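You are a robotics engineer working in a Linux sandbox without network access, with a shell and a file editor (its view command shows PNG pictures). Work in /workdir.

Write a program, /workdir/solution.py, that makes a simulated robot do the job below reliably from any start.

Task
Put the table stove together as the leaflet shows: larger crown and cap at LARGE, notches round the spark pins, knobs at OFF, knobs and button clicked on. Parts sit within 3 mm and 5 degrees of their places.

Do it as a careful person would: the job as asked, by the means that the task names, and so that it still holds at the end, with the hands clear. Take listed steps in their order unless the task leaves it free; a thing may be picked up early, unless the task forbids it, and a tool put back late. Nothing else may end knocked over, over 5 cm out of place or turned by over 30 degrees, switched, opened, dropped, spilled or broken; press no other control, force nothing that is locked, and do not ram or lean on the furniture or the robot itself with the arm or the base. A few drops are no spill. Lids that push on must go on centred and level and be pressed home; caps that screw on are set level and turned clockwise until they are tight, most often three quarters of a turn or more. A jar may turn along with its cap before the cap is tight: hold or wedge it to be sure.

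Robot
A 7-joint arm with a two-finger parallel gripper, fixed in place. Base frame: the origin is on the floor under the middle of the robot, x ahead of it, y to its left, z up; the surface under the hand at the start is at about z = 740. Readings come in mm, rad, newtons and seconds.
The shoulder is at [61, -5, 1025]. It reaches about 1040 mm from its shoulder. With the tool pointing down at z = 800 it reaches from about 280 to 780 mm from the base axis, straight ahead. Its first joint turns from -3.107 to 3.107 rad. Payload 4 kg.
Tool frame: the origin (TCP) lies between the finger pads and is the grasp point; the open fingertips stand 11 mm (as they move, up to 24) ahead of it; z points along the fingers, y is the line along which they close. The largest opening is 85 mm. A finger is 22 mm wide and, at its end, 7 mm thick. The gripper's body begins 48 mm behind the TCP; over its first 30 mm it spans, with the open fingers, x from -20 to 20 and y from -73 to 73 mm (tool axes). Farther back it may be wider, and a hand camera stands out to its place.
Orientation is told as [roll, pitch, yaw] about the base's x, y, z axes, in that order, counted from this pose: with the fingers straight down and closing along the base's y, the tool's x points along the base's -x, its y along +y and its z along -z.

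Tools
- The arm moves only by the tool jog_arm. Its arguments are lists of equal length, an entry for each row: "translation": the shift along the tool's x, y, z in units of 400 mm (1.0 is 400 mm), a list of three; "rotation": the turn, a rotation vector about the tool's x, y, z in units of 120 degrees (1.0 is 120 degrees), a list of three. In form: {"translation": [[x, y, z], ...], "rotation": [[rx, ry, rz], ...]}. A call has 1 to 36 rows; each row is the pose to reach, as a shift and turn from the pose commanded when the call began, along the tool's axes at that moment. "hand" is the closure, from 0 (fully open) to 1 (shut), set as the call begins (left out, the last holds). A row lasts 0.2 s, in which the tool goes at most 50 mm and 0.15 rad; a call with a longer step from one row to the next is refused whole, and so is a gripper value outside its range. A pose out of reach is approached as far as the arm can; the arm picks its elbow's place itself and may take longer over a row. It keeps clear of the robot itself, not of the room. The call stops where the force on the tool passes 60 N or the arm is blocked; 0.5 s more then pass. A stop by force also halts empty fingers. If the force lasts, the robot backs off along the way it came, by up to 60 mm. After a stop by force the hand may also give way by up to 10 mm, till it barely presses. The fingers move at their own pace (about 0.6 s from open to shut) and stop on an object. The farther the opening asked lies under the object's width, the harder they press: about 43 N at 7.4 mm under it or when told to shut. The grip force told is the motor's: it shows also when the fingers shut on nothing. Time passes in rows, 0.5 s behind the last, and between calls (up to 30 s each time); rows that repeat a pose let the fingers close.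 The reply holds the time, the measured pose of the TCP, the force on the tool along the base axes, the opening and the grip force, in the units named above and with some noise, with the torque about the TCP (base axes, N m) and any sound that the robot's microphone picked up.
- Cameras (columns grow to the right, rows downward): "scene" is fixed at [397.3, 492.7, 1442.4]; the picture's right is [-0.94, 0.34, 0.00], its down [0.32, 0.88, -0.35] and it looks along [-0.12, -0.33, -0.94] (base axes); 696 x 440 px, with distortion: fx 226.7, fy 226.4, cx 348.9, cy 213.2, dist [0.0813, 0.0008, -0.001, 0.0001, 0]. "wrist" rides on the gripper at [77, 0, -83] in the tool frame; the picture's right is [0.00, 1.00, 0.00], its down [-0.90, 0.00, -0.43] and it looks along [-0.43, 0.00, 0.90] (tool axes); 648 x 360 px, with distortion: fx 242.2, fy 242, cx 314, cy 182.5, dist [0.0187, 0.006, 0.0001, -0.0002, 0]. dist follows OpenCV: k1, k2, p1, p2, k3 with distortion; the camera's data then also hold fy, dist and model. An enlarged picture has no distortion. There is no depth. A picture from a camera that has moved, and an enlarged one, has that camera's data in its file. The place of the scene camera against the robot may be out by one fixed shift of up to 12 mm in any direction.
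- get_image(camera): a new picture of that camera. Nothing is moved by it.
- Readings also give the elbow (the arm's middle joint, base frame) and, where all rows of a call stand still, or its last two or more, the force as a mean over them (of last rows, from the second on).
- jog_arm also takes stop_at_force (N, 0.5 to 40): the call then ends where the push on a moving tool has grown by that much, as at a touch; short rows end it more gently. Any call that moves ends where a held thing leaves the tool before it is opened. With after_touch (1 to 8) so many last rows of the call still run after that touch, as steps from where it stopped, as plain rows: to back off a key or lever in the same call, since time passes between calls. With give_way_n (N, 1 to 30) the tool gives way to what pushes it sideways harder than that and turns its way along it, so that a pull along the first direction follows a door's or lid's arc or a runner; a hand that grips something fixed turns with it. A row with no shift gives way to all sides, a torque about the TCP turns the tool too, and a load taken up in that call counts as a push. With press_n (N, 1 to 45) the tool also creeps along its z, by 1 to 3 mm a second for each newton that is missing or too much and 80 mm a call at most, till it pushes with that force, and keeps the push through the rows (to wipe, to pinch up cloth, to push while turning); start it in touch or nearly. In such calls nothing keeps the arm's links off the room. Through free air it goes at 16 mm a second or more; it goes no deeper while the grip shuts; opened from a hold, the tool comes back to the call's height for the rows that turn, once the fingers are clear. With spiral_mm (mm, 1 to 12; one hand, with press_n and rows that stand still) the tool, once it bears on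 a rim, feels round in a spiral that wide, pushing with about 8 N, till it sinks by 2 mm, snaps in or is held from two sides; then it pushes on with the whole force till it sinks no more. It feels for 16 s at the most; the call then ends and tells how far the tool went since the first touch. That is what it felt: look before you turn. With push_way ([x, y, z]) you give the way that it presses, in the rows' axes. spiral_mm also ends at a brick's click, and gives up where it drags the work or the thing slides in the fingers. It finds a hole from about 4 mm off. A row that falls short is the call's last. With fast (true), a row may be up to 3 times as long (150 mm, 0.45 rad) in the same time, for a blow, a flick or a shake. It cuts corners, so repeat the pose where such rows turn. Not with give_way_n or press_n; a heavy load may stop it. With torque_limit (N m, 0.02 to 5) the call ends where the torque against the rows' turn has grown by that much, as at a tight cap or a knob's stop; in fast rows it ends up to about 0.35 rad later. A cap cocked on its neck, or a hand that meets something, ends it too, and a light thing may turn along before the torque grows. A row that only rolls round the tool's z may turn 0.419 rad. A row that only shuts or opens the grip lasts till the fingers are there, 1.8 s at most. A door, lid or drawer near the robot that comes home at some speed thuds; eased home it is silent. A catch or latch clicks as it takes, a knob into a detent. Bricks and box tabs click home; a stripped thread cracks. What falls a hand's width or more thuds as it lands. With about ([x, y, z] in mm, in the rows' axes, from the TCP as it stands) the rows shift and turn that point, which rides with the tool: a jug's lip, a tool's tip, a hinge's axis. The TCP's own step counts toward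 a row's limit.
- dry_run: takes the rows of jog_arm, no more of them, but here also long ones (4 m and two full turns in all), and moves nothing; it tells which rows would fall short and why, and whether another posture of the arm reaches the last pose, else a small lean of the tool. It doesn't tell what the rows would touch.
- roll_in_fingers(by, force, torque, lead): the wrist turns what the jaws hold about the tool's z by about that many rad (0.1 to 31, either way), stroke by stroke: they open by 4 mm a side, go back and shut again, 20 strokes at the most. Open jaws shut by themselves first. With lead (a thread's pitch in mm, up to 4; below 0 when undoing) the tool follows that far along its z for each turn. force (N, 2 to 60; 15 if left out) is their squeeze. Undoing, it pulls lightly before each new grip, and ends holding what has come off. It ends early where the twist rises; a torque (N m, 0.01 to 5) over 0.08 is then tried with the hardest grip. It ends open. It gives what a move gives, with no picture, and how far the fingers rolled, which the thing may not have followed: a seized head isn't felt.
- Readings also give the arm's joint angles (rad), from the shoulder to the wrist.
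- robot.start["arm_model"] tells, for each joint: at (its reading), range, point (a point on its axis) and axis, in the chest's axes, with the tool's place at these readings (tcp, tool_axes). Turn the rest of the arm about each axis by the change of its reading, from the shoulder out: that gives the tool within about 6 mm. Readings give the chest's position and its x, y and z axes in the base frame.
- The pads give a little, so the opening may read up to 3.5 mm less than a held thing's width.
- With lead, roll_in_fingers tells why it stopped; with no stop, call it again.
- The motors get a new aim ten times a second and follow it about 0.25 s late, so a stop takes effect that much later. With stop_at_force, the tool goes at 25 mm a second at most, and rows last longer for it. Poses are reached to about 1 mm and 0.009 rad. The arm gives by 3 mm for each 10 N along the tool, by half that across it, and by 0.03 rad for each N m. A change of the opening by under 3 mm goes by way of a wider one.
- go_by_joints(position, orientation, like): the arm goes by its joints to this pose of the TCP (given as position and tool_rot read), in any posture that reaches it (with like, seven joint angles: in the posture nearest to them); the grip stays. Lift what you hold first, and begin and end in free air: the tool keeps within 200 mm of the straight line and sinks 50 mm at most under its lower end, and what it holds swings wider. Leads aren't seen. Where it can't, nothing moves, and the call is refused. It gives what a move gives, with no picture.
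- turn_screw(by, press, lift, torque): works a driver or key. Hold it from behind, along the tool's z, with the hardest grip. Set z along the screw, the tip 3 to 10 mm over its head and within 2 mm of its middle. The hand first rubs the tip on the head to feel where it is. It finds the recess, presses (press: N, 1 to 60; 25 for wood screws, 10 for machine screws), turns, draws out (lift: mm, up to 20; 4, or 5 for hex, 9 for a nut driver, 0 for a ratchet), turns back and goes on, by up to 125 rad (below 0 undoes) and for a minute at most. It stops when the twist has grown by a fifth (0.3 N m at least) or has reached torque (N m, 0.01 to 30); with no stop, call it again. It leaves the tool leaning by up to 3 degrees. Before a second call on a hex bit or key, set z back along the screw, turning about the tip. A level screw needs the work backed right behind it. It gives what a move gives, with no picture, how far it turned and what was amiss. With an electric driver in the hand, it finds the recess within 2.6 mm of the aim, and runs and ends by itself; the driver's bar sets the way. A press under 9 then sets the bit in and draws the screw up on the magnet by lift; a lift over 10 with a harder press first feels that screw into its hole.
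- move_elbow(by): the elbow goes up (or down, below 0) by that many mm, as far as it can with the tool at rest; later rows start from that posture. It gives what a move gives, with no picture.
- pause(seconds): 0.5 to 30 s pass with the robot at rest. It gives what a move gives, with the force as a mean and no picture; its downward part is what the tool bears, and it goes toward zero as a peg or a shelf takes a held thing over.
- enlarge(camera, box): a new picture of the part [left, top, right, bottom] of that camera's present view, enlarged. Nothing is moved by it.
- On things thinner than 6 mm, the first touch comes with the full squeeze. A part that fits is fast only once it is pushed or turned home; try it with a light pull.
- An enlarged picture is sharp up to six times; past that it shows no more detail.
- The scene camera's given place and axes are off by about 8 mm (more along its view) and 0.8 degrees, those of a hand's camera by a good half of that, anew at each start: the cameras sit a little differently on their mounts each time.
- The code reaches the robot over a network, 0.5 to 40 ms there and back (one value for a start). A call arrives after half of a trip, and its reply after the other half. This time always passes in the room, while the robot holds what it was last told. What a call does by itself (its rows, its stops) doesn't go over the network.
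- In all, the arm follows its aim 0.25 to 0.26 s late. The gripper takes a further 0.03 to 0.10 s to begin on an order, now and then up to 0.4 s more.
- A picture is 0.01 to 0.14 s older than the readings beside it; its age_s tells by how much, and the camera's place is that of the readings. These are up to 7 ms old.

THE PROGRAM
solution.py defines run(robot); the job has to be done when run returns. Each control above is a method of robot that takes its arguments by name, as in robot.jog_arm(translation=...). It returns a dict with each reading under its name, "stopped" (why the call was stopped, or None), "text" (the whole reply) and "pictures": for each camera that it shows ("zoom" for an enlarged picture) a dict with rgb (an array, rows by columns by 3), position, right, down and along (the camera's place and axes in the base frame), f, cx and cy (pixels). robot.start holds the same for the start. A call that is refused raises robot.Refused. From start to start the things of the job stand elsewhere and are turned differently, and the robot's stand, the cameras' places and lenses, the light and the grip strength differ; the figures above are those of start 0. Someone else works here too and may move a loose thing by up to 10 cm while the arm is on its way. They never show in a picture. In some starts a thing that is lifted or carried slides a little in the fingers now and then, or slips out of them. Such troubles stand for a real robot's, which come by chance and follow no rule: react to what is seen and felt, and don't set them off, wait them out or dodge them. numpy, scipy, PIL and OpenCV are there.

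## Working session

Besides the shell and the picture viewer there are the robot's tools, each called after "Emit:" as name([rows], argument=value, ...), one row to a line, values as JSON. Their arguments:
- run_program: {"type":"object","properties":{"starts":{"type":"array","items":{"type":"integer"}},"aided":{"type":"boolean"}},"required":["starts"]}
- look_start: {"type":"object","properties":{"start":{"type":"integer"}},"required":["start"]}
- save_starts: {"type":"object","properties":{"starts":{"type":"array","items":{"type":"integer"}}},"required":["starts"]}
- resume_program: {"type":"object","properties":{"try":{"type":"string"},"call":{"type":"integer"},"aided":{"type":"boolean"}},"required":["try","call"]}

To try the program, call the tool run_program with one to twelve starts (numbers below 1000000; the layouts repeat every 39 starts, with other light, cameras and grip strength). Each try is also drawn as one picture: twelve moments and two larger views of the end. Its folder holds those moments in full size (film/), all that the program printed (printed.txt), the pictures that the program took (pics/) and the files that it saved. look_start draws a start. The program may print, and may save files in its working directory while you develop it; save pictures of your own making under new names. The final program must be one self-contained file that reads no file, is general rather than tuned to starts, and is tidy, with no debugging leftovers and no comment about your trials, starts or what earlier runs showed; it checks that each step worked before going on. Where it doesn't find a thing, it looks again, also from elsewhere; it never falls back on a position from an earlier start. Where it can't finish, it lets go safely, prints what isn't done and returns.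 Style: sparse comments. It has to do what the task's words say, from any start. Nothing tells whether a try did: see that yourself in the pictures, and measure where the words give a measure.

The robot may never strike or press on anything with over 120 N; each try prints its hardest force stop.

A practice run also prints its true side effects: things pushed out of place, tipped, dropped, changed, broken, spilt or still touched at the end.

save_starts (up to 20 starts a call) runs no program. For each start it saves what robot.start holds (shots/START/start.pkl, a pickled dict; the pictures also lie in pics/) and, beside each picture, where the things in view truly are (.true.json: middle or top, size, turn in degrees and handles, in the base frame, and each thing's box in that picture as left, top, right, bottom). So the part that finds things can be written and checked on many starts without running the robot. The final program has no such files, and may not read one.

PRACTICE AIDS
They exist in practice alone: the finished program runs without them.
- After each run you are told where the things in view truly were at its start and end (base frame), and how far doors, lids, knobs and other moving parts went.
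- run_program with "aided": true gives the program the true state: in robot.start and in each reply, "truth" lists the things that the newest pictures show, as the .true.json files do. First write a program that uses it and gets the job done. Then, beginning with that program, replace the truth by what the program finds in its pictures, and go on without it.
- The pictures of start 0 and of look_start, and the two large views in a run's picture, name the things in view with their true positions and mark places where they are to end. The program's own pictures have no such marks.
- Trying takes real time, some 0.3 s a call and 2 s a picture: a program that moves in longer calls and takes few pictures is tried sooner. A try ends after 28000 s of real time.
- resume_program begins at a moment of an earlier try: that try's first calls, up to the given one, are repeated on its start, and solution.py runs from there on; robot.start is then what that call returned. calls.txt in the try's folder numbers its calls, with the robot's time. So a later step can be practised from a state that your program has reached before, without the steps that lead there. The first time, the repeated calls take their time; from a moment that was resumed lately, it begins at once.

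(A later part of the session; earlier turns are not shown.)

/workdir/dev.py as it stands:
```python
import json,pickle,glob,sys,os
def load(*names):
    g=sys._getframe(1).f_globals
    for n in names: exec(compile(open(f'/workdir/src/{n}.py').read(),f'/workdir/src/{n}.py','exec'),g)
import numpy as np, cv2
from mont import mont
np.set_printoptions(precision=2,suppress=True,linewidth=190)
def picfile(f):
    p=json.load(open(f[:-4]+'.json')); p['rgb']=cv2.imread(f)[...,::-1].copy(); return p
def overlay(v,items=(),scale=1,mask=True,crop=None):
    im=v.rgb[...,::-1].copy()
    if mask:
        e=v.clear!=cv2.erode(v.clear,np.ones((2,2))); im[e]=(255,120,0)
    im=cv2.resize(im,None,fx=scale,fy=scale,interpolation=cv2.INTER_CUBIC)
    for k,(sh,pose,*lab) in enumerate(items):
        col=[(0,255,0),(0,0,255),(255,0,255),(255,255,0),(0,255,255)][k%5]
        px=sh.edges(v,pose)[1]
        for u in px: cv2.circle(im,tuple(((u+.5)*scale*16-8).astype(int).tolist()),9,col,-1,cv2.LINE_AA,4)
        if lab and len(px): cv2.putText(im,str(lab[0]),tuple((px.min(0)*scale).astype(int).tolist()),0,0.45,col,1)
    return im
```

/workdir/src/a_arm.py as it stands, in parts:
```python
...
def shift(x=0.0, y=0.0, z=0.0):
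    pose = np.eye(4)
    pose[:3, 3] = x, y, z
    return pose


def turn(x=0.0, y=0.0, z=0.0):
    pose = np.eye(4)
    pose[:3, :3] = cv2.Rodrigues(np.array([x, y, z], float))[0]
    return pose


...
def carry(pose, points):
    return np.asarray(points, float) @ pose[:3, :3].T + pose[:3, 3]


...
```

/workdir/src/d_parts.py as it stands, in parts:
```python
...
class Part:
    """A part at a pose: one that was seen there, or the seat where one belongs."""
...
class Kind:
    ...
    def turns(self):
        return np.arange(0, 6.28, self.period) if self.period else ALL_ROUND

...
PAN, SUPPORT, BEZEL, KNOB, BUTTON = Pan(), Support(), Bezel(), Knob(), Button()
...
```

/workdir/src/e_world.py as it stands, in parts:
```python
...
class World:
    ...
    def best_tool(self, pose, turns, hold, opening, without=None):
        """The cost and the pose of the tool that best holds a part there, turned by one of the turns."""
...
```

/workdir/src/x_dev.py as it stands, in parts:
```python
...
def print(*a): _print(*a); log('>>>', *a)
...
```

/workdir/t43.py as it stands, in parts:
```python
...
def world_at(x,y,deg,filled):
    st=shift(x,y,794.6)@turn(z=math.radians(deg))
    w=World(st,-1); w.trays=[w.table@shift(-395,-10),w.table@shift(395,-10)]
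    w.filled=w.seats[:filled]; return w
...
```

```bash
cd /workdir; cat src/g_fit.py src/x_dev.py src/x_drop.py; cat t43.py rp.py
```

```text
# ---------------------------------------------------------------- handling

HOVER = 34.0
SQUEEZE = 13.0          # an opening this far under a part's width gives the hardest grip
ATTEMPTS = 8


class Load:
    """A part in the fingers: its pose in the tool frame, and that pose as the camera saw it."""

    def __init__(self, move, in_tool):
        self.move, self.kind, self.width = move, move.part.kind, move.hold.width
        self.in_tool, self.seen, self.swell = in_tool, in_tool, None

    @property
    def tool(self):
        return np.linalg.inv(self.in_tool)

    def corners(self):
        return carry(self.in_tool, self.kind.shape.corners)

    def fit(self, view, guess, slack, search):
        fit = Fit(self.kind.shape, view.tool @ guess, [view], slack, search, self.swell, self.move.hold.axes)
        fit.in_tool = np.linalg.inv(view.tool) @ fit.pose
        return fit

    def refit(self, view, lifted=True):
        """The part's pose after it may have slid down, turned or swung between the pads."""
        sway, swing, spin = self.kind.sway, self.kind.swing, 0.05 * bool(self.kind.period)
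        fits = [self.fit(view, self.seen, [3, 0.3, 3, sway, angle, spin], 4) for angle in (0, swing)]
        fits.append(self.fit(view, self.seen, [1, 0.3, 1, 0.01, 0, spin / 2], 1.5))
        if lifted and max(fit.score for fit in fits) < 0.5:
            fits += [self.fit(view, np.linalg.inv(view.tool) @ raised(view.tool @ self.seen, -drop),
                              [4, 0.3, 4, sway, 2 * swing, spin], 7) for drop in (0, 5, 10)]
        return plainest([fit for fit in fits if fit.sight >= 0.6 * fits[2].sight])


class Fitter:
    """Takes the parts one by one and seats them."""

    def __init__(self, robot):
        self.arm = Arm(robot)
        self.scout = Scout(self.arm)
        self.eye = self.scout.eye
        self.load = None

    @property
    def world(self):
        return self.scout.world

    def rise(self, height):
        self.arm.line(within_reach(raised(self.arm.aim, height)), pace=15)

    def holding(self):
        return self.load is not None and self.arm.opening > self.load.width - 3

    def check_grip(self):
        if not self.holding():
            raise Trouble(f'the {self.load.kind.name} slipped out of the fingers')

    def clicked(self):
        return [sound for sound in self.arm.sounds if sound in ('snap', 'pop')][-1:] == ['snap']

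    def view_load(self, load):
        return self.eye.picture(carry(self.arm.pose, load.corners()), 6)

    def measure(self, part):
        """Measures the part from one more place. Where it seems to rest level, it is taken to."""
        kind, view = part.kind, self.eye.picture(part.corners())
        spin = 0.05 * bool(kind.period)
        free = Fit(kind.shape, part.pose, [*part.views, view], [2, 2, 4, 0.05, 0.05, spin], 2.5)
        fits = [Fit(kind.shape, free.pose, [view], [1, 1, 0, 0, 0, spin], 1.5)]
        for rest in {self.world.floor(part.place) + perch for perch in (0, kind.perch)}:
            if abs(free.pose[2, 3] - rest) < 3 and lean(free.pose) < 2.5 / kind.radius:
                level = shift(*free.pose[:2, 3], rest) @ turn(z=heading(free.pose))
                fits.insert(0, Fit(kind.shape, level, [view], [2, 2, 0.2, 0, 0, spin], 2))
        fit = plainest(fits, 0.15)
        if fit.score < kind.plain:
            raise Trouble(f'the {kind.name} has moved')
        part.pose = fit.pose

    def approach(self, move):
        """Goes over the part and returns the move, planned anew if the part lies otherwise than it seemed."""
        part = move.part
        for _ in range(3):
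            seemed = part.pose
            self.arm.grip(move.opening)
            self.scout.travel(raised(move.source, 50))
            self.measure(part)
            if size(difference(seemed, part.pose)) < 4.5:
                move.source = part.pose @ np.linalg.inv(seemed) @ move.source
                return move
            move = self.world.plan(part, move.goal, move.turns)
            if move is None:
                break
        raise Trouble(f'the {part.kind.name} does not lie as it seemed')

    def pick(self, move):
        move = self.approach(move)
        arm, part, kind = self.arm, move.part, move.part.kind
        arm.line(raised(move.source, 45), rest=1)
        arm.line(move.source, pace=5, stop_at_force=4)
        if arm.pose[2, 3] > move.source[2, 3] + 2.5:
            self.world.snags.append(move.source)
            raise Trouble(f'something is in the way at the {kind.name}')
        arm.grip(move.hold.width - SQUEEZE)
        load = Load(move, np.linalg.inv(arm.pose) @ part.pose)
        view = self.view_load(load)
        fit = load.fit(view, load.in_tool, [0.5, 2, 0.3, kind.sway, 0.005, 0.05 * bool(kind.period)], 3)
        if abs(arm.opening - load.width) > 2.5 or fit.score < kind.plain - 0.1:
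            arm.grip(move.opening)
            raise Trouble(f'the {kind.name} is not between the fingers')
        load.in_tool, load.seen, load.swell = fit.in_tool, fit.in_tool, fit.swell
        load.seen = load.refit(view, lifted=False).in_tool
        self.load = load
        self.world.forget(part)

    def check_load(self):
        """Measures the load anew. It has slid if it is neither as it looked nor as it was taken."""
        self.check_grip()
        load = self.load
        fit = load.refit(self.view_load(load))
        change = min((difference(before, fit.in_tool) for before in (load.seen, load.in_tool)), key=size)
        if fit.score > 0.35 and size(change) > 1:
            load.in_tool, load.seen = load.in_tool @ step(change), fit.in_tool

    def bring(self, goal):
        """Carries the load over the goal and lowers it till it touches."""
        arm, load = self.arm, self.load
        self.rise(30)
        self.check_grip()
        self.scout.travel(raised(goal @ load.tool, HOVER), load.corners())
        self.check_load()
        tool = goal @ load.tool
        arm.line(raised(tool, HOVER - 4), rest=1)
        arm.line(raised(tool, min(0, load.move.hold.short - 2.5)), pace=3, stop_at_force=6)
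        self.check_grip()

    def work_home(self, goal):
        """Presses and rubs the load into its seat; returns whether it got there."""
        arm, load = self.arm, self.load

        def proud():
            return (arm.pose @ load.in_tool)[2, 3] - goal[2, 3]

        if proud() > 1.5:
            self.check_load()
        if 1.5 < proud() < 4:
            arm.press(8)
        if 2.2 < proud() < 12:
            arm.press(12, rows=4, spiral_mm=3)
        if load.kind.clicks and proud() < 4:
            for force in (14, 22, 32):
                arm.press(force)
                if self.clicked():
                    break
        arm.ease_off()
        return proud() < 3 and (self.clicked() or not load.kind.clicks)

    def let_go(self):
        self.arm.grip(self.load.move.opening)
        self.load = None
        self.rise(45)

    def is_seated(self, seat):
        """Whether a picture shows a part sitting true in the seat."""
        kind, view = seat.kind, self.eye.picture(seat.corners())
        fits = (Fit(face, seat.pose, [view], [1.5, 1.5, 0, 0, 0, 0.1 * bool(kind.period)], 3) for face in kind.faces())
        return any(fit.score > kind.plain and kind.tone(view, fit.pose) >= 0.8 * kind.contrast
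                   and length(fit.change[:2]) < 2.8 and abs(fit.change[5]) < 0.06 for fit in fits)

    def set_aside(self):
        """Puts the load down where there is room, or else where it came from."""
        world, load = self.world, self.load
        spot = world.free_spot(Part(load.kind, self.arm.pose @ load.in_tool))
        tool = None if spot is None else world.best_tool(raised(spot, 2), ALL_ROUND, load, load.move.opening)[1]
        self.bring((load.move.source if tool is None else tool) @ load.in_tool)
        world.loose.append(Part(load.kind, self.arm.pose @ load.in_tool))
        self.let_go()

    def make_way(self, part, most):
        """Moves the part to a free spot if that costs less than most; returns whether it did."""
        spot = self.world.free_spot(part)
        move = None if spot is None else self.world.plan(part, spot, ALL_ROUND)
        if move is None or move.cost >= most:
            return False
        self.pick(move)
        self.set_aside()
        return True

    def free(self, part):
        """Moves one of the neighbours that may keep the fingers from the part."""
        others = [other for other in self.world.loose if other is not part
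                  and part.apart(other.pose) < part.kind.radius + other.kind.radius + 25]
        for other in sorted(others, key=lambda other: part.apart(other.pose) - other.kind.radius):
            other = self.scout.sight(other)
            if other is None or self.make_way(other, math.inf):
                return
        raise Trouble(f'the {part.kind.name} cannot be gripped where it lies')

    def fill(self, seat):
        """Seats a part, or does what has to be done before it can be."""
        world, kind = self.world, seat.kind
        part = self.scout.locate(seat)
        home = world.seat_of(part)
        if home and not kind.clicks:
            world.forget(part)
            world.filled.append(home)
            return
        move = world.plan(part, seat.pose, kind.turns())
        cost = move.cost if move else math.inf
        if cost > 45 and self.make_way(part, cost - 25):
            return
        if move is None:
            self.free(part)
            return
        self.pick(move)
        goal = self.load.move.target @ np.linalg.inv(self.load.move.hold.tool)
        for _ in range(3):
            self.arm.sounds.clear()
            self.bring(goal)
            if self.work_home(goal):
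                break
        else:
            raise Trouble(f'the {kind.name} does not go home')
        self.let_go()
        if not self.is_seated(seat) or kind.clicks and not self.clicked():
            raise Trouble(f'the {kind.name} does not sit right')
        world.filled.append(seat)

    def recover(self, kind):
        """Frees the hand after a trouble, or else looks at what has changed under it."""
        if self.holding():
            self.set_aside()
            if not self.world.filled:
                self.scout.get_bearings()       # the bare stove may have been moved
            return
        lost, self.load = self.load, None
        self.rise(20)
        self.scout.search(lost.kind if lost else kind, self.arm.pose[:3, 3])

    def fill_next(self):
        """Keeps at it till one more seat is filled."""
        done, troubled = len(self.world.filled), False
        kind = self.world.free_seats()[0].kind
        for _ in range(ATTEMPTS):
            try:
                if troubled:
                    self.recover(kind)
                troubled = False
                self.fill(self.world.free_seats()[0])
            except Trouble as trouble:
                print(f'Trying again: {trouble}.')
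                troubled = True
            if len(self.world.filled) > done:
                return
        raise Stuck(f'the {kind.name} could not be seated')

    def assemble(self):
        while self.world.free_seats():
            self.fill_next()

    def inspect(self):
        """Looks once more at the parts that lie on top, and notes the seats that are not right."""
        for seat in list(self.world.filled):
            if not seat.kind.covered:
                self.scout.look_at(seat.place, 200 + seat.kind.radius)
                if not self.is_seated(seat):
                    self.world.filled.remove(seat)

    def step_back(self):
        self.scout.look_at(self.world.stove[:3, 3], 350)

    def work(self):
        for stage in (self.scout.get_bearings, self.assemble, self.inspect, self.assemble, self.step_back):
            try:
                stage()
            except Trouble as trouble:
                print(f'Trying again: {trouble}.')
                self.rise(50)
                stage()

    def withdraw(self):
        """Puts down what is held and lifts the hand clear."""
        if self.holding():
            try:
                self.set_aside()
            except (Trouble, self.arm.robot.Refused):
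                self.arm.line(raised(self.arm.aim, -200), pace=5, stop_at_force=5)
                self.let_go()
        self.rise(100)


def run(robot):
    fitter = Fitter(robot)
    try:
        fitter.work()
        print('The stove is put together.')
    except (Stuck, Trouble, robot.Refused) as reason:
        fitter.withdraw()
        left = [seat.kind.name for seat in fitter.world.free_seats()] if fitter.world else ['all parts']
        print(f'Stopped: {reason}. Not in place: {", ".join(left) or "nothing"}.')

import sys, os, time, pickle
np.set_printoptions(precision=2, suppress=True, linewidth=200)
CALLS = [0]; TRUTH = []; LOG = open('log.txt', 'w'); _print = print; SHOTS = []
def log(*a): _print(*a, file=LOG, flush=True)
def print(*a): _print(*a); log('>>>', *a)
def six(d): return np.r_[d[:3], np.degrees(d[3:6])].round(1)
def log_calls(robot):
    def hook(name, fn):
        def g(**kw):
            CALLS[0] += 1
            r = fn(**kw)
            if 'truth' in r: TRUTH[:] = r['truth']
            if name in ('get_image', 'enlarge'): return r
            a = {k: (len(v) if k == 'translation' else v) for k, v in kw.items() if k not in ('rotation', 'like', 'orientation', 'position', 'push_way')}
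            log(' ', CALLS[0], name[:3], a, *[np.array(r[k]) for k in ('position', 'joint angles', 'contact_force', 'opening', 'grip_force', 'heard') if k in r], (r.get('stopped') or '')[:60],
                  *[l[:200] for l in r['text'].split('\n') if 'reach' in l or 'short' in l or 'touch' in l or 'spiral' in l or 'sank' in l])
            return r
        return g
    for name in ('jog_arm', 'get_image', 'enlarge', 'go_by_joints', 'move_elbow', 'pause', 'dry_run'):
        setattr(robot, name, hook(name, getattr(robot, name)))
def overlay(v, shape, pose, label):
    im = v.rgb[..., ::-1].copy()
    e = v.clear != cv2.erode(v.clear, np.ones((2, 2))); im[e] = (255, 120, 0)
    for u in shape.edges(v, pose)[1]: cv2.circle(im, tuple((u * 16).astype(int).tolist()), 9, (0, 255, 0), -1, cv2.LINE_AA, 4)
    cv2.putText(im, label, (4, 16), 0, 0.55, (0, 255, 255), 1); return im
_Fit = Fit
class Fit(_Fit):
    def __init__(self, shape, guess, views, *a, **k):
        super().__init__(shape, guess, views, *a, **k)
        f = sys._getframe(1); names = []
        while f and len(names) < 7: names.append(f.f_code.co_name); f = f.f_back
        if 'recognise_stray' in names or 'stray_hints' in names or 'hints' in names or 'ring_sightings' in names or 'large_side' in names: return
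        kind = next((q for q in KINDS if q.shape is shape), None) or (next((g.f_locals['kind'] for g in (sys._getframe(j) for j in (1, 2, 3)) if g.f_code.co_name == 'is_seated'), None) if 'is_seated' in names else None)
        if kind is None or names[0] == 'recognise': return
        report(self, kind, views, '<'.join([n for n in names if n[0] != '<' and n not in ('fit', 'refit', 'refine')][:2]))
def report(self, kind, views, who):
        shape = kind.shape
        t = min((t for t in TRUTH if 'size' in t and t['name'].split()[-1] == kind.name.split()[-1]), key=lambda t: length(self.pose[:3, 3] - t['centre']), default=None)
        tr = '' if t is None else f"TRUE d={np.r_[(carry(self.pose,[0,0,kind.height/2]) - t['centre'])].round(1)} yaw {math.degrees(wrap(heading(self.pose) - math.radians(t['yaw'] + 90 * (kind is KNOB)), kind.period or 1e-6)):.0f} tilt {t['tilt']}"
        log(CALLS[0], who, kind.name, f'score {self.score:.2f} sight {self.sight:.2f} swell {self.swell:.1f}', six(self.change), self.pose[:3, 3].round(1), f'lean {math.degrees(lean(self.pose)):.1f}', tr)
        cv2.imwrite(f'f{CALLS[0]:04d}_{who.split("<")[0]}.jpg', overlay(views[-1], shape, self.pose, f'{CALLS[0]} {who} {self.score:.2f}'))
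def after(cls, name, fn):
    old = getattr(cls, name)
    def g(self, *a, **k):
        before = getattr(getattr(self, 'load', None), 'in_tool', None)
        r = old(self, *a, **k); fn(self, r, before, *a); return r
    setattr(cls, name, g)
after(Kind, 'recognise_stray', lambda s, r, b, views, guess: report(r, s, views, 'stray%d' % len(views)))
after(Fitter, 'check_load', lambda s, r, b: log('slide', s.load.kind.name, six(difference(b, s.load.in_tool)), s.arm.opening))
after(Fitter, 'bring', lambda s, r, b, goal: log('down', s.load.kind.name, six(difference(goal, s.arm.pose @ s.load.in_tool)), bool(s.arm.stopped), s.arm.force))
after(Fitter, 'work_home', lambda s, r, b, goal: log('home', s.load.kind.name, r, six(difference(goal, s.arm.pose @ s.load.in_tool)), s.arm.sounds))
after(Fitter, 'is_seated', lambda s, r, b, seat: log('seated' if r else '>>> UNSEATED', seat.kind.name))
after(Scout, 'untwist', lambda s, r, b: log('>>> untwist', CALLS[0]))
after(Fitter, 'set_aside', lambda s, r, b: log('>>> aside'))
after(Scout, 'search', lambda s, r, b, kind, *a: log('>>> search', kind.name, 'stray' if r else 'misses' if s.world.misses(kind) else 'level'))
after(World, 'seat_of', lambda s, r, b, part: r and log('>>> in its seat', part.kind.name))
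_run = run
def run(robot):
    log_calls(robot)
    _run(robot)
    log('cpu', time.process_time(), 'calls', CALLS[0])


import random
DROPS = []
def truth_of(kind, place):
    ts = [t for t in TRUTH if 'size' in t and t['name'].split()[-1] == kind.name.split()[-1] and (kind.name.split()[0] not in ('large', 'small') or t['name'].split()[0] == kind.name.split()[0])]
    return min(ts, key=lambda t: length(place[:2] - t['centre'][:2]), default=None)
class Dropper(Fitter):
    drops = 0
    def bring(self, goal):
        if self.drops <= 0: return super().bring(goal)
        self.drops -= 1
        arm, load = self.arm, self.load
        self.rise(30)
        def sweep(goals):
            rows = arm.route(goals); n = min(len(rows), int(len(rows) * random.uniform(0.0, 1.08)) + 1)
            if not arm.follow(rows[:n]): raise Trouble('real slip')
            self.at = arm.pose @ load.in_tool
            arm.follow(rows[n:n + 3] + [rows[min(n + 2, len(rows) - 1)]] * 4, hand=max(0, 1 - (load.width + 25) / 85))
            self.rise(25); arm.grip(0)
            raise Trouble('DROP')
        arm.sweep = sweep
        try: self.scout.travel(raised(goal @ load.tool, HOVER), load.corners())
        finally: del arm.sweep
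    def recover(self, kind):
        super().recover(kind)
        if getattr(self, 'at', None) is not None:
            t, world = truth_of(kind, self.at[:3, 3]), self.world
            if t: log('>>> DROP', kind.name, 'from', local(world.stove, self.at[:3, 3]).round(), 'to', local(world.stove, t['centre']).round(), 'tilt', t['tilt'], 'call', CALLS[0])
            self.at = None
    def fill_next(self):
        seat = self.world.free_seats()[0]
        if not self.world.filled: random.seed(int(abs(self.arm.joints.sum()) * 1e4) + 1)
        self.drops = random.random() < CHANCE.get(seat.kind.name.split()[-1], 0)
        super().fill_next()
CHANCE = dict(pan=.3, crown=.3, cap=.35, support=.35, bezel=.4, knob=.3, button=.5)
Fitter = Dropper
from rp import *
import time
def world_at(x,y,deg,filled):
    st=shift(x,y,794.6)@turn(z=math.radians(deg))
    w=World(st,-1); w.trays=[w.table@shift(-395,-10),w.table@shift(395,-10)]
    w.filled=w.seats[:filled]; return w
if __name__=='__main__':
    w=world_at(415,30,-89,10)
    p=Part(KNOB,shift(244.4,82.6,740)@turn(z=math.radians(82)))
    for hold in KNOB.holds:
        for spare in (7,):
            tools=[p.pose@turn(z=a)@hold.tool for a in KNOB.turns()]
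            for t in tools:
                g=w.gaps([t],hand_points(hold.width,hold.width+spare),p)[0]
                if g.min()>-3:
                    q=posture(t); wr=wrist_of(t)
                    print(hold.width,round(math.degrees(heading(hold.axes))),round(hold.cost,1),'gap',round(g.min(),1),g.argmin(),reachable(t),reachable(raised(t,50)),q.round(2),round(length(wr[:2])),np.round(reach_at(wr[2])),round(wrist_bend(t),2))
"""replay helpers: pictures of a run by call number"""
from data import *
import re
load('a_arm','b_view','c_stove','d_parts','e_world')
K={k.name:k for k in KINDS}
def pics(run):
    calls=[int(l.split()[0]) for l in open(f'runs/{run}/calls.txt') if l.split()[-1] in('get_image','enlarge')]
    fs=sorted((f for f in glob.glob(f'runs/{run}/pics/*.png') if not os.path.basename(f).startswith('000')),key=lambda f:int(os.path.basename(f).split('_')[0]))
    assert len(fs)==len(calls),(len(fs),len(calls))
    return dict(zip(calls,fs))
def view(f,opening=85,mount=np.zeros(6)):
    p=picfile(f); v=View(p,mount,np.eye(4),opening)
    it=shift(77,0,-83); it[:3,:3]=np.array([[0,1,0],[-.9026,0,-.4305],[-.4305,0,.9026]]).T
    return View(p,mount,v.given@np.linalg.inv(it),opening)
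def entries(run,who,name):
    for l in open(f'runs/{run}/log.txt'):
        m=re.match(r'(\d+) (\S+) (.*) score (\S+) .*\] \[(.*)\] lean (\S+) TRUE d=\[(.*)\]',l)
        if m and m[2]==who and m[3]==name:
            yield int(m[1]),float(m[4]),np.array(m[5].split(),float),np.array(m[7].split(),float)
def mount_of(run):
    f=f'runs/{run}/mount.npy'
    if not os.path.exists(f):
        P=pics(run); cs=sorted(P); vs=[view(P[c]) for c in cs[1:9]]
        middle=SHOULDER*[1,1,0]+carry(turn(z=.45),[470,0,794.6])
        st=stove_from_rings(ring_places(vs[0],middle))[0]
        m,st=calibrate(vs[1:],st); np.save(f,np.r_[m,st.ravel()])
    return np.load(f)[:6]
def all_entries(run):
    for l in open(f'runs/{run}/log.txt'):
        m=re.match(r'(\d+) (\S+) (.*) score (\S+) .*\] \[(.*)\] lean (\S+) TRUE d=\[(.*)\]',l)
        if m: yield int(m[1]),m[2],m[3],float(m[4]),np.array(m[5].split(),float),np.array(m[7].split(),float)
```

```bash
cd /workdir; cat data.py; ls shots | head -50 | tr '\n' ' '; python3 - <<'E'
import json,glob
for s in range(39):
    f=glob.glob(f'/workdir/shots/{s}/pics/*scene.true.json')
    if not f: print(s,'none'); continue
    t=json.load(open(f[0]))
    t=t if isinstance(t,list) else t.get('things',t)
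    if s==0: print(t[:2])
    for x in t:
        if 'stove' in x['name'] or 'tray' in x['name']: print(s,x['name'],x.get('centre'),x.get('yaw'),end=' | ')
    print()
E
```

```text
from dev import *
def kind_of(t):
    n=t['name']
    for w,k in (('pan support','support'),('drip','pan'),('large notched','crownL'),('small notched','crownS'),('large flame','capL'),('small flame','capS'),('bezel','bezel'),('pointer','knob'),('button','button')):
        if w in n: return k
def datasets(pat='runs/01[45]_*/data.pkl'):
    for f in sorted(glob.glob(pat)):
        yield f.split('/')[1],pickle.load(open(f,'rb'))
def true_pose(t):
    k=kind_of(t); a=np.radians(t['yaw']+(90 if k=='knob' else 0)); T=np.eye(4); T[:2,:2]=[[np.cos(a),-np.sin(a)],[np.sin(a),np.cos(a)]]
    T[:3,3]=[*t['centre'][:2],t['foot_top_z'][0]]; return T
def kinds(g): return dict(pan=g['PAN'],support=g['SUPPORT'],crownL=g['CROWNS']['large'],crownS=g['CROWNS']['small'],capL=g['CAPS']['large'],capS=g['CAPS']['small'],bezel=g['BEZEL'],knob=g['KNOB'],button=g['BUTTON'])
0 1 10 11 12 13 14 15 16 17 18 19 2 20 21 22 23 24 25 26 27 28 29 3 30 31 32 33 34 35 36 37 38 4 5 6 7 8 9 [{'name': 'table stove', 'centre': [445.0, 84.0, 780.0], 'size': [440.0, 280.0, 80.0], 'yaw': -89.0, 'tilt': 0, 'foot_top_z': [740.0, 820.0], 'box': [241, 104, 359, 248]}, {'name': 'drip pan', 'centre': [361.0, 550.0, 751.0], 'size': [112.0, 112.0, 14.0], 'yaw': -90.0, 'tilt': 0, 'foot_top_z': [744.0, 758.0], 'box': [350, 285, 392, 331]}]
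0 table stove [445.0, 84.0, 780.0] -89.0 | 0 small burner tray [464.0, -313.0, 745.0] -89.0 | 0 stove leaflet [774.0, 68.0, 873.0] -85.0 | 
1 table stove [478.0, 81.0, 780.0] -90.0 | 1 small burner tray [465.0, -315.0, 745.0] -90.0 | 
2 table stove [460.0, 30.0, 780.0] -90.0 | 2 small burner tray [465.0, -365.0, 745.0] -90.0 | 
3 table stove [460.0, -21.0, 780.0] -91.0 | 3 stove leaflet [779.0, -116.0, 873.0] -88.0 | 3 large burner tray [465.0, 375.0, 745.0] -90.0 | 
4 table stove [410.0, 80.0, 780.0] -90.0 | 
5 table stove [465.0, 28.0, 780.0] -92.0 | 5 stove leaflet [793.0, 12.0, 873.0] -98.0 | 
6 table stove [410.0, 382.0, 780.0] -45.0 | 
7 table stove [475.0, 35.0, 780.0] -89.0 | 7 small burner tray [465.0, -365.0, 745.0] -90.0 | 7 stove leaflet [754.0, 43.0, 873.0] -92.0 | 
8 table stove [385.0, 30.0, 780.0] -91.0 | 8 small burner tray [406.0, -363.0, 745.0] -91.0 | 
9 table stove [395.0, 433.0, 780.0] -46.0 | 9 small burner tray [658.0, 141.0, 745.0] -45.0 | 
10 table stove [411.0, 136.0, 780.0] -89.0 | 10 small burner tray [415.0, -265.0, 745.0] -90.0 | 
11 table stove [449.0, -68.0, 780.0] -93.0 | 11 large burner tray [465.0, 325.0, 745.0] -90.0 | 11 stove leaflet [806.0, -76.0, 873.0] -91.0 | 
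12 table stove [459.0, 79.0, 780.0] -88.0 | 12 small burner tray [465.0, -315.0, 745.0] -90.0 | 
13 table stove [476.0, 132.0, 780.0] -92.0 | 13 stove leaflet [758.0, 173.0, 873.0] -90.0 | 
14 table stove [492.0, -73.0, 780.0] -91.0 | 
15 table stove [375.0, 346.0, 780.0] -45.0 | 15 small burner tray [658.0, 71.0, 745.0] -45.0 | 
16 table stove [491.0, -21.0, 780.0] -93.0 | 16 stove leaflet [808.0, -77.0, 873.0] -87.0 | 
17 table stove [476.0, 31.0, 780.0] -93.0 | 17 small burner tray [465.0, -365.0, 745.0] -90.0 | 
18 table stove [371.0, 345.0, 780.0] -43.0 | 18 small burner tray [658.0, 71.0, 745.0] -45.0 | 
19 table stove [472.0, -26.0, 780.0] -90.0 | 19 large burner tray [465.0, 375.0, 745.0] -90.0 | 19 stove leaflet [785.0, -68.0, 873.0] -91.0 | 
20 table stove [413.0, 315.0, 780.0] -47.0 | 20 stove leaflet [591.0, 511.0, 873.0] -46.0 | 20 small burner tray [688.0, 34.0, 745.0] -45.0 | 
21 table stove [460.0, 130.0, 780.0] -90.0 | 21 small burner tray [456.0, -258.0, 745.0] -90.0 | 
22 table stove [297.0, 484.0, 780.0] -46.0 | 22 small burner tray [552.0, 177.0, 745.0] -45.0 | 
23 table stove [432.0, 27.0, 780.0] -90.0 | 23 small burner tray [465.0, -365.0, 745.0] -90.0 | 23 stove leaflet [735.0, 21.0, 873.0] -91.0 | 
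24 table stove [585.0, 129.0, 780.0] -89.0 | 
25 table stove [413.0, -24.0, 780.0] -92.0 | 25 stove leaflet [733.0, -71.0, 873.0] -93.0 | 25 small burner tray [415.0, -415.0, 745.0] -90.0 | 
26 table stove [402.0, 370.0, 780.0] -45.0 | 26 large burner tray [134.0, 665.0, 745.0] -45.0 | 
27 table stove [397.0, 438.0, 780.0] -45.0 | 27 small burner tray [658.0, 141.0, 745.0] -45.0 | 
28 table stove [452.0, 75.0, 780.0] -91.0 | 28 stove leaflet [772.0, 81.0, 873.0] -86.0 | 28 small burner tray [465.0, -315.0, 745.0] -90.0 | 
29 table stove [375.0, 354.0, 780.0] -46.0 | 29 large burner tray [99.0, 629.0, 745.0] -45.0 | 
30 table stove [445.0, 36.0, 780.0] -88.0 | 30 stove leaflet [724.0, 29.0, 873.0] -91.0 | 
31 table stove [375.0, 417.0, 780.0] -45.0 | 
32 table stove [560.0, 130.0, 780.0] -90.0 | 32 small burner tray [565.0, -265.0, 745.0] -90.0 | 
33 table stove [339.0, 382.0, 780.0] -45.0 | 33 stove leaflet [544.0, 583.0, 873.0] -42.0 | 
34 table stove [460.0, -20.0, 780.0] -90.0 | 34 stove leaflet [738.0, -30.0, 873.0] -89.0 | 34 small burner tray [476.0, -414.0, 745.0] -91.0 | 
35 table stove [293.0, 411.0, 780.0] -46.0 | 35 stove leaflet [554.0, 627.0, 873.0] -40.0 | 
36 table stove [315.0, 440.0, 780.0] -45.0 | 
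37 table stove [415.0, 30.0, 780.0] -89.0 | 37 small burner tray [415.0, -365.0, 745.0] -90.0 | 
38 table stove [443.0, -24.0, 780.0] -90.0 | 
```

```bash
cd /workdir; python3 - <<'E'
import pickle
d=pickle.load(open('shots/0/start.pkl','rb'))
print(d['arm_model'])
E
python3 t43.py; grep -n '>>>' runs/029_start115/log.txt | head -20
```

```text
{'at': [0.11275, 0.4311, 0.76341, 1.40848, -0.29653, 1.41773, -2.49181], 'range': [[-3.05433, 3.05433], [-2.19911, 2.19911], [-3.05433, 3.05433], [0.03491, 2.53073], [-3.05433, 3.05433], [-2.04204, 2.04204], [-3.05433, 3.05433]], 'point': [[60.0, 0.0, -128.4], [60.6, -5.3, 0.0], [148.7, -1.8, 191.1], [239.5, 13.1, 380.4], [407.1, -106.4, 347.1], [490.6, -169.5, 331.1], [490.9, -169.5, 163.6]], 'axis': [[0.0, 0.0, 1.0], [-0.1125, 0.9937, 0.0], [-0.4152, -0.047, -0.9085], [0.5429, 0.7885, -0.2889], [-0.7875, 0.5975, 0.1511], [0.6045, 0.7966, 0.0], [-0.0011, 0.0008, 1.0]], 'slides': [False, False, False, False, False, False, False], 'tcp': [491.0, -169.7, 21.6], 'tool_axes': [[-1.0, -0.0007, -0.0011], [-0.0007, 1.0, -0.0008], [0.0011, -0.0008, -1.0]]}
8.5 0 0.0 gap 5.9 1 False False [0.42 0.45 0.   2.63 0.   0.06 1.01] 202 [244. 721.] 0.06
8.5 0 1.8 gap 2.2 1 False False [ 0.18  0.46  0.    2.7  -2.    0.16 -3.03] 180 [245. 721.] -0.07
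8.5 0 1.8 gap 2.2 1 False True [0.6  0.47 0.   2.54 0.45 0.26 0.39] 233 [245. 721.] 0.23
8.5 180 0.0 gap 5.9 1 False False [ 0.42  0.45  0.    2.63 -0.    0.06 -2.13] 202 [244. 721.] 0.06
8.5 180 1.8 gap 2.2 1 False True [ 0.6   0.47  0.    2.54  0.45  0.26 -2.75] 233 [245. 721.] 0.23
8.5 180 1.8 gap 2.2 1 False False [ 0.18  0.46  0.    2.7  -2.    0.16  0.11] 180 [245. 721.] -0.07
32.2 50 20.4 gap -0.7 1 False False [ 1.14  0.65  0.    2.64  1.47  0.41 -0.34] 209 [252. 724.] 0.04
32.2 50 22.2 gap 0.8 1 False False [ 1.31  0.75  0.    2.57  1.24  0.52 -0.3 ] 230 [253. 724.] 0.17
32.2 60 20.4 gap -0.7 1 False False [ 1.18  0.68  0.    2.72  1.83  0.45 -0.59] 186 [252. 724.] -0.11
32.2 60 22.2 gap 1.8 1 False False [ 1.39  0.78  0.    2.67  1.56  0.52 -0.55] 202 [253. 724.] 0.01
32.2 70 18.6 gap -2.2 1 False False [ 0.92  0.61  0.    2.79  2.36  0.43 -0.67] 162 [250. 723.] -0.3
32.2 70 20.4 gap 3.9 1 False False [ 1.21  0.73  0.    2.8   2.16  0.55 -0.81] 161 [252. 724.] -0.3
32.2 70 22.2 gap 7.5 0 False False [ 1.47  0.84  0.    2.77  1.91  0.59 -0.86] 172 [253. 724.] -0.2
32.2 80 16.8 gap -0.9 1 False False [ 0.62  0.54  0.    2.75  2.68  0.27 -0.48] 168 [248. 722.] -0.24
32.2 80 18.6 gap 5.5 1 False False [ 0.9   0.65  0.    2.85  2.57  0.54 -0.69] 145 [250. 723.] -0.46
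32.2 80 20.4 gap 7.5 0 False False [ 1.22  0.83  0.    2.9   2.44  0.73 -0.97] 136 [252. 724.] -0.56
32.2 80 22.2 gap 7.5 0 False False [ 1.53  0.98  0.    2.89  2.24  0.77 -1.16] 141 [253. 724.] -0.47
32.2 90 15.0 gap 0.8 1 False False [ 0.42  0.51  0.    2.64 -3.14  0.01 -0.56] 202 [247. 722.] -0.01
32.2 90 16.8 gap 7.3 1 False False [ 0.59  0.55  0.    2.78  2.81  0.31 -0.41] 162 [248. 722.] -0.3
32.2 90 18.6 gap 7.5 0 False False [ 0.84  0.71  0.    2.91  2.75  0.69 -0.64] 130 [250. 723.] -0.63
32.2 100 15.0 gap 7.8 1 False False [ 0.42  0.51  0.    2.64 -3.14  0.01 -0.39] 202 [247. 722.] -0.01
32.2 100 16.8 gap 1.7 1 False False [ 0.35  0.53  0.    2.5  -0.18  0.26  3.01] 249 [248. 722.] 0.25
32.2 100 16.8 gap 8.4 0 False False [ 0.54  0.56  0.    2.79  2.93  0.35 -0.3 ] 157 [248. 722.] -0.34
32.2 100 18.6 gap 0.1 2 False False [ 0.74  0.79  0.    2.97  2.89  0.86 -0.52] 117 [250. 723.] -0.84
32.2 110 15.0 gap -0.8 1 False False [ 0.42  0.51  0.    2.64 -3.14  0.01 -0.21] 202 [247. 722.] -0.01
32.2 110 16.8 gap 5.6 1 False False [ 0.49  0.56  0.    2.81  3.03  0.37 -0.17] 154 [248. 722.] -0.37
32.2 120 16.8 gap -2.4 1 False False [ 0.43  0.56  0.    2.81  3.12  0.38 -0.03] 152 [248. 722.] -0.38
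32.2 -140 24.0 gap -1.4 1 False False [1.34 0.83 0.   2.4  0.86 0.69 3.04] 283 [251. 723.] 0.45
32.2 -130 20.4 gap -0.7 1 False False [1.14 0.65 0.   2.64 1.47 0.41 2.8 ] 209 [252. 724.] 0.04
32.2 -130 22.2 gap 0.8 1 False False [1.31 0.75 0.   2.57 1.24 0.52 2.84] 230 [253. 724.] 0.17
32.2 -130 24.0 gap 0.7 1 False False [1.44 0.85 0.   2.49 1.06 0.63 2.88] 254 [251. 723.] 0.31
32.2 -120 20.4 gap -0.7 1 False False [1.18 0.68 0.   2.72 1.83 0.45 2.55] 186 [252. 724.] -0.11
32.2 -120 22.2 gap 1.8 1 False False [1.39 0.78 0.   2.67 1.56 0.52 2.59] 202 [253. 724.] 0.01
32.2 -120 24.0 gap 5.6 1 False False [1.55 0.88 0.   2.59 1.31 0.6  2.66] 223 [251. 723.] 0.15
32.2 -110 18.6 gap -2.2 1 False False [0.92 0.61 0.   2.79 2.36 0.43 2.48] 162 [250. 723.] -0.3
32.2 -110 20.4 gap 3.9 1 False False [1.21 0.73 0.   2.8  2.16 0.55 2.33] 161 [252. 724.] -0.3
32.2 -110 22.2 gap 7.5 0 False False [1.47 0.84 0.   2.77 1.91 0.59 2.29] 172 [253. 724.] -0.2
32.2 -110 24.0 gap 7.5 0 False False [1.66 0.95 0.   2.7  1.62 0.61 2.35] 190 [251. 723.] -0.03
32.2 -100 16.8 gap -0.9 1 False False [0.62 0.54 0.   2.75 2.68 0.27 2.66] 168 [248. 722.] -0.24
32.2 -100 18.6 gap 5.5 1 False False [0.9  0.65 0.   2.85 2.57 0.54 2.45] 145 [250. 723.] -0.46
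32.2 -100 20.4 gap 7.5 0 False False [1.22 0.83 0.   2.9  2.44 0.73 2.17] 136 [252. 724.] -0.56
32.2 -100 22.2 gap 7.5 0 False False [1.53 0.98 0.   2.89 2.24 0.77 1.98] 141 [253. 724.] -0.47
32.2 -100 24.0 gap 7.5 0 False False [1.78 1.08 0.   2.82 1.97 0.7  1.97] 156 [251. 723.] -0.27
32.2 -90 15.0 gap 0.8 1 False False [0.42 0.51 0.   2.64 3.14 0.01 2.58] 202 [247. 722.] -0.01
32.2 -90 16.8 gap 7.3 1 False False [0.59 0.55 0.   2.78 2.81 0.31 2.74] 162 [248. 722.] -0.3
32.2 -90 18.6 gap 7.5 0 False False [0.84 0.71 0.   2.91 2.75 0.69 2.5 ] 130 [250. 723.] -0.63
32.2 -80 15.0 gap 7.8 1 False False [0.42 0.51 0.   2.64 3.14 0.01 2.76] 202 [247. 722.] -0.01
32.2 -80 16.8 gap 8.4 0 False False [0.54 0.56 0.   2.79 2.93 0.35 2.84] 157 [248. 722.] -0.34
32.2 -80 16.8 gap 0.9 7 True True [ 0.35  0.53  0.    2.5  -0.18  0.26 -0.13] 249 [248. 722.] 0.25
32.2 -80 18.6 gap 0.1 2 False False [0.74 0.79 0.   2.97 2.89 0.86 2.62] 117 [250. 723.] -0.84
32.2 -70 15.0 gap -0.8 1 False False [0.42 0.51 0.   2.64 3.14 0.01 2.93] 202 [247. 722.] -0.01
32.2 -70 16.8 gap 5.6 1 False False [0.49 0.56 0.   2.81 3.03 0.37 2.97] 154 [248. 722.] -0.37
32.2 -60 16.8 gap -2.4 1 False False [0.43 0.56 0.   2.81 3.12 0.38 3.11] 152 [248. 722.] -0.38
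32.2 -20 24.0 gap -2.6 1 False False [-0.99  1.16  0.    2.87 -2.12  0.78 -1.79] 141 [251. 723.] -0.4
327:>>> Trying again: the knob is not between the fingers.
331:>>> search knob level
334:>>> Trying again: the knob cannot be gripped where it lies.
337:>>> search knob level
340:>>> Trying again: the knob cannot be gripped where it lies.
343:>>> search knob level
346:>>> Trying again: the knob cannot be gripped where it lies.
349:>>> search knob level
352:>>> Trying again: the knob cannot be gripped where it lies.
355:>>> search knob level
358:>>> Trying again: the knob cannot be gripped where it lies.
361:>>> search knob level
364:>>> Trying again: the knob cannot be gripped where it lies.
367:>>> search knob level
370:>>> Trying again: the knob cannot be gripped where it lies.
372:>>> Stopped: the knob could not be seated. Not in place: knob, knob, spark button.
```

```bash
cd /workdir; ls runs/029_start115 | head -20; sed -n 300,335p runs/029_start115/log.txt | cut -c1-260; ls shots/37/pics; python3 - <<'E'
import json,glob
for f in glob.glob('/workdir/shots/37/pics/*.true.json'):
    for x in json.load(open(f)): print(f[-16:],x['name'],x['centre'],x['yaw'])
E
```

```text
calls.txt
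f0020_recognise.jpg
f0021_recognise.jpg
f0022_recognise.jpg
f0023_recognise.jpg
f0024_recognise.jpg
f0027_recognise.jpg
f0028_recognise.jpg
f0031_recognise.jpg
f0034_recognise.jpg
f0035_recognise.jpg
f0037_recognise.jpg
f0040_recognise.jpg
f0041_recognise.jpg
f0043_recognise.jpg
f0046_measure.jpg
f0050_pick.jpg
f0053_check_load.jpg
f0058_is_seated.jpg
f0060_recognise.jpg
215 pick<fill knob bezel score 0.83 sight 0.80 swell 0.0 [ 0. -0. -0.  0. -0. -0.] [337.8 319.2 751.1] lean 0.2 
  216 jog {'translation': 3} [336.9 318.7 804.1] [ 0.62  0.64 -0.33  1.91  0.33  0.65 -0.28] [-0.2  0.6  0.1] 40.8 39.7 
  217 jog {'translation': 16} [311.7 -82.  851.8] [-0.44  0.26 -0.15  2.35  0.08  0.54  0.77] [-0.1 -0.1  0.2] 40.8 39.9 
218 check_load<g knob bezel score 0.85 sight 0.80 swell 0.0 [ 0.   0.   0.1 -0.   0.  -0. ] [311.6 -81.8 829.5] lean 0.4 
218 check_load<g knob bezel score 0.84 sight 0.80 swell 0.0 [ 0.   0.   0.1 -0.   0.   0. ] [311.6 -81.8 829.4] lean 0.4 
218 check_load<g knob bezel score 0.85 sight 0.80 swell 0.0 [ 0.   0.   0.1 -0.   0.  -0. ] [311.6 -81.8 829.5] lean 0.4 
slide knob bezel [ 0.  0.  0. -0. -0.  0.] 40.8
  219 jog {'translation': 2} [311.1 -81.5 848.2] [-0.43  0.27 -0.14  2.36  0.09  0.52  0.76] [-0.1  0.5 -0.4] 40.8 40.0 
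  220 jog {'translation': 11, 'stop_at_force': 6} [311.  -81.5 817.5] [-0.44  0.37 -0.15  2.4   0.14  0.39  0.71] [0.2 0.  3. ] 40.8 40.1 
down knob bezel [ 0.3  0.2 -1.   0.2 -0.2 -0.1] False [0.2 0.  3. ]
home knob bezel True [ 0.3  0.2 -1.   0.2 -0.2 -0.1] []
  221 jog {'translation': 4, 'hand': 0.38235294117647056} [310.8 -81.3 816.3] [-0.44  0.37 -0.14  2.4   0.14  0.38  0.71] [ 0.5  0.3 -0.2] 52.5 0.0 
  222 jog {'translation': 3} [310.5 -81.6 862.5] [-0.48  0.23 -0.19  2.34  0.08  0.58  0.77] [0.4 0.2 1.5] 52.5 0.1 
223 is_seated<g knob bezel score 0.62 sight 1.00 swell 0.0 [-0.7  0.3  0.  -0.   0.  -0. ] [311.2 -81.5 794.9] lean 0.0 
seated knob bezel
  224 jog {'translation': 8} [210.1 117.5 874.9] [ 0.21  0.18 -0.51  2.39  0.12  0.75 -0.14] [ 0.3  0.2 -0.9] 52.5 0.1 
225 recognise<examine knob score 0.79 sight 1.00 swell -0.1 [0.1 0.  0.2 0.6 0.2 1.6] [226.  131.1 740.2] lean 0.2 
  226 jog {'translation': 4, 'hand': 0.8176470588235294} [210.4 117.4 874.9] [ 0.2   0.18 -0.51  2.39  0.12  0.75 -0.14] [-0.5  0.3 -0.9] 15.7 0.0 
  227 jog {'translation': 10} [226.4 135.1 831.6] [ 0.36  0.36 -0.55  2.42  0.49  0.59  0.17] [-0.7 -0.3 -0.1] 15.7 0.0 
228 measure<approach knob score 0.80 sight 1.00 swell 0.1 [-0.4  0.3 -0.1 -0.   0.2  0.2] [225.6 130.7 740.1] lean 0.0 
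228 measure<approach knob score 0.82 sight 1.00 swell 0.0 [-0.  -0.  -0.  -0.   0.   0.1] [225.6 130.7 740.1] lean 0.0 
228 measure<approach knob score 0.82 sight 1.00 swell -0.0 [ 0.  -0.  -0.2  0.   0.   0.2] [225.6 130.8 740.1] lean 0.0 
  229 jog {'translation': 2} [225.4 134.5 826.7] [ 0.38  0.37 -0.53  2.43  0.51  0.57  0.15] [-0.5 -0.4  0.3] 15.7 0.1 
  230 jog {'translation': 9, 'stop_at_force': 4} [226.3 134.9 782.3] [ 0.55  0.51 -0.34  2.48  0.72  0.39 -0.05] [0.4 0.1 0.2] 15.7 0.1 
  231 jog {'translation': 4, 'hand': 1.0} [226.4 134.9 782.2] [ 0.55  0.51 -0.34  2.48  0.72  0.38 -0.06] [-0.1  0.   0.2] 0.1 32.5 
232 pick<fill knob score 0.00 sight 0.41 swell -0.0 [-0.   0.5  0.   0.   0.   0. ] [224.4 131.2 740.3] lean 0.1 
  233 jog {'translation': 4, 'hand': 0.8176470588235294} [226.4 134.9 782.2] [ 0.55  0.51 -0.34  2.48  0.72  0.38 -0.06] [-0.2 -0.4 -0.1] 15.8 0.1 
>>> Trying again: the knob is not between the fingers.
  234 jog {'translation': 2} [225.8 135.  802.4] [ 0.45  0.45 -0.46  2.46  0.64  0.48  0.02] [-0.4 -0.6  0.5] 15.8 0.1 
  235 jog {'translation': 11} [260.7 163.4 959.2] [ 0.26  0.27 -0.53  1.94  0.12  1.28 -0.15] [-0.3  0.5 -0.7] 15.8 0.2 
237 recognise<examine knob score 0.78 sight 1.00 swell -0.0 [-0.8  0.3 -1.3  0.1  0.5  0.9] [244.2  82.4 739.6] lean 0.0 
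>>> search knob level
  238 jog {'translation': 5} [235.   78.4 875.7] [ 0.07  0.23 -0.4   2.33  0.1   0.83 -0.14] [0.4 0.1 0.3] 15.8 0.1 
239 recognise<examine knob score 0.73 sight 1.00 swell -0.1 [ 0.  -0.1  0.3  0.1  0.2 -0.3] [244.5  82.9 740. ] lean 0.3 
>>> Trying again: the knob cannot be gripped where it lies.
  240 jog {'translation': 2} [234.5  78.2 896.6] [ 0.05  0.17 -0.41  2.29  0.07  0.92 -0.1 ] [-0.7 -0.3  1. ] 15.8 0.0 
000_scene.json
000_scene.png
000_scene.true.json
000_wrist.json
000_wrist.png
000_wrist.true.jsonTraceback (most recent call last):
  File "<stdin>", line 3, in <module>
TypeError: string indices must be integers, not 'str'
```

```bash
cd /workdir; python3 - <<'E'
import json,glob
import numpy as np
for s in range(39):
    seen={}
    st=None
    for f in glob.glob(f'/workdir/shots/{s}/pics/*.true.json'):
        t=json.load(open(f)); t=t if isinstance(t,list) else t.get('things')
        for x in t:
            if 'size' in x: seen[(x['name'],tuple(x['centre']))]=x
            if x['name']=='table stove': st=x
    a=np.radians(st['yaw']); R=np.array([[np.cos(a),np.sin(a)],[-np.sin(a),np.cos(a)]])
    out=[]
    for (n,c),x in seen.items():
        l=R@(np.array(c[:2])-st['centre'][:2])
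        if abs(l[0])<260 and 'stove' not in n or np.hypot(c[0]-60,c[1])<300: out.append(f"{n.split()[-1]}{l.round().astype(int).tolist()} r{np.hypot(c[0]-60,c[1]):.0f}")
    print(s,st['centre'][:2],len(seen),out)
E
ls runs | tail -30 | tr '\n' ' '; head -c 3000 runs/029_start115/printed.txt
```

```text
0 [445.0, 84.0] 16 []
1 [478.0, 81.0] 15 []
2 [460.0, 30.0] 15 []
3 [460.0, -21.0] 16 []
4 [410.0, 80.0] 14 ['crown[257, 216] r593']
5 [465.0, 28.0] 15 []
6 [410.0, 382.0] 14 []
7 [475.0, 35.0] 16 ['knob[-118, -185] r273', 'knob[145, -194] r251']
8 [385.0, 30.0] 15 []
9 [395.0, 433.0] 15 ['knob[-141, -213] r396']
10 [411.0, 136.0] 15 ['crown[-258, 209] r683', 'knob[294, -129] r278']
11 [449.0, -68.0] 16 ['crown[258, 229] r692']
12 [459.0, 79.0] 15 ['knob[180, -198] r233']
13 [476.0, 132.0] 15 ['knob[-183, -204] r389']
14 [492.0, -73.0] 14 []
15 [375.0, 346.0] 15 ['crown[-245, 262] r777', 'knob[-211, -169] r379']
16 [491.0, -21.0] 15 []
17 [476.0, 31.0] 15 ['knob[-196, -229] r310']
18 [371.0, 345.0] 15 []
19 [472.0, -26.0] 16 ['knob[-138, -178] r259']
20 [413.0, 315.0] 16 []
21 [460.0, 130.0] 15 ['knob[289, -159] r289']
22 [297.0, 484.0] 15 []
23 [432.0, 27.0] 16 []
24 [585.0, 129.0] 14 []
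25 [413.0, -24.0] 16 []
26 [402.0, 370.0] 15 []
27 [397.0, 438.0] 15 ['knob[-222, -208] r449', 'knob[115, -209] r342']
28 [452.0, 75.0] 16 []
29 [375.0, 354.0] 15 ['knob[-239, -201] r386']
30 [445.0, 36.0] 15 ['knob[221, -221] r259']
31 [375.0, 417.0] 14 []
32 [560.0, 130.0] 15 ['knob[-133, -187] r409']
33 [339.0, 382.0] 15 ['knob[-192, -183] r388']
34 [460.0, -20.0] 16 []
35 [293.0, 411.0] 15 []
36 [315.0, 440.0] 14 ['crown[242, 245] r744']
37 [415.0, 30.0] 15 ['knob[-104, -187] r211']
38 [443.0, -24.0] 14 ['knob[-112, -176] r225']
027_start80 027_start81 027_start82 027_start84 027_start85 027_start86 028_start100 028_start101 028_start102 028_start103 028_start104 028_start105 028_start106 028_start107 028_start108 028_start109 028_start110 028_start111 029_start112 029_start113 029_start114 029_start115 029_start116 029_start117 029_start118 029_start119 029_start120 029_start121 029_start122 029_start123 Trying again: the knob is not between the fingers.
Trying again: the knob cannot be gripped where it lies.
Trying again: the knob cannot be gripped where it lies.
Trying again: the knob cannot be gripped where it lies.
Trying again: the knob cannot be gripped where it lies.
Trying again: the knob cannot be gripped where it lies.
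Trying again: the knob cannot be gripped where it lies.
Trying again: the knob cannot be gripped where it lies.
Stopped: the knob could not be seated. Not in place: knob, knob, spark button.
```

```bash
cd /workdir; cat > t44.py <<'E'
from t43 import *
import sys
def feasible(w,p):
    for hold in sorted(p.kind.holds,key=lambda h:h.cost):
        if w.best_tool(p.pose,p.kind.turns(),hold,hold.width+7,p)[1] is not None: return True
    return False
if __name__=='__main__':
  for kind,filled in ((KNOB,10),):
    for st in ((415,30,-89),(385,30,-91),(459,79,-88)):
        w=world_at(*st,filled); print(kind.name,st)
        rng=np.random.default_rng(0)
        for Y in (-158,-165,-172,-180,-190,-200,-215,-230,-250,-270,-290):
            row=''
            for X in range(-240,241,20):
                p=Part(kind,w.table@shift(X,Y)@turn(z=rng.uniform(0,6.28)))
                row+='.' if feasible(w,p) else '#'
            print(Y,row,round(carry(w.table,[0,Y,0])[0]),flush=True)
E
time python3 t44.py
```

```text
knob (415, 30, -89)
-158 ......................... 257
-165 ......................... 250
-172 ......................... 243
-180 ......................... 235
-190 ......................... 225
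-200 ......................... 215
-215 ......................... 200
-230 ......................... 185
-250 ......................... 165
-270 ......................... 145
-290 ......................... 125
knob (385, 30, -91)
-158 ......................... 227
-165 ......................... 220
-172 ......................... 213
-180 ......................... 205
-190 ......................... 195
-200 ......................... 185
-215 ......................... 170
-230 ......................... 155
-250 ......................... 135
-270 .............###......... 115
-290 ............#####........ 95
knob (459, 79, -88)
-158 ......................... 301
-165 ......................... 294
-172 ......................... 287
-180 ......................... 279
-190 ......................... 269
-200 ......................... 259
-215 ......................... 244
-230 ......................... 229
-250 ......................... 209
-270 ......................... 189
-290 ......................... 169
real	0m3.238s
user	0m3.255s
sys	0m0.080s
```

```bash
cd /workdir; sed -i 's/,p)\[1\] is not None: return True/,p)[0] < math.inf: return True/' t44.py; time python3 t44.py
```

```text
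knob (415, 30, -89)
-158 ..##.###################. 257
-165 ......##.#.#########..... 250
-172 .........#########....... 243
-180 ...........######........ 235
-190 ......................... 225
-200 ......................... 215
-215 ......................... 200
-230 ......................... 185
-250 ......................... 165
-270 .............#........... 145
-290 ............####......... 125
knob (385, 30, -91)
-158 ...#.###################. 227
-165 ......###############..#. 220
-172 .........###########..... 213
-180 ...........#######....... 205
-190 ............#####........ 195
-200 .............##.......... 185
-215 ..............#.......... 170
-230 .............##.......... 155
-250 ............####......... 135
-270 ...........######........ 115
-290 ...........#######....... 95
knob (459, 79, -88)
-158 .....##.##.###.###.#####. 301
-165 .............#####....... 294
-172 ......................... 287
-180 ......................... 279
-190 ......................... 269
-200 ......................... 259
-215 ......................... 244
-230 ......................... 229
-250 ......................... 209
-270 ......................... 189
-290 ......................... 169
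real	0m22.021s
user	0m21.906s
sys	0m0.124s
```

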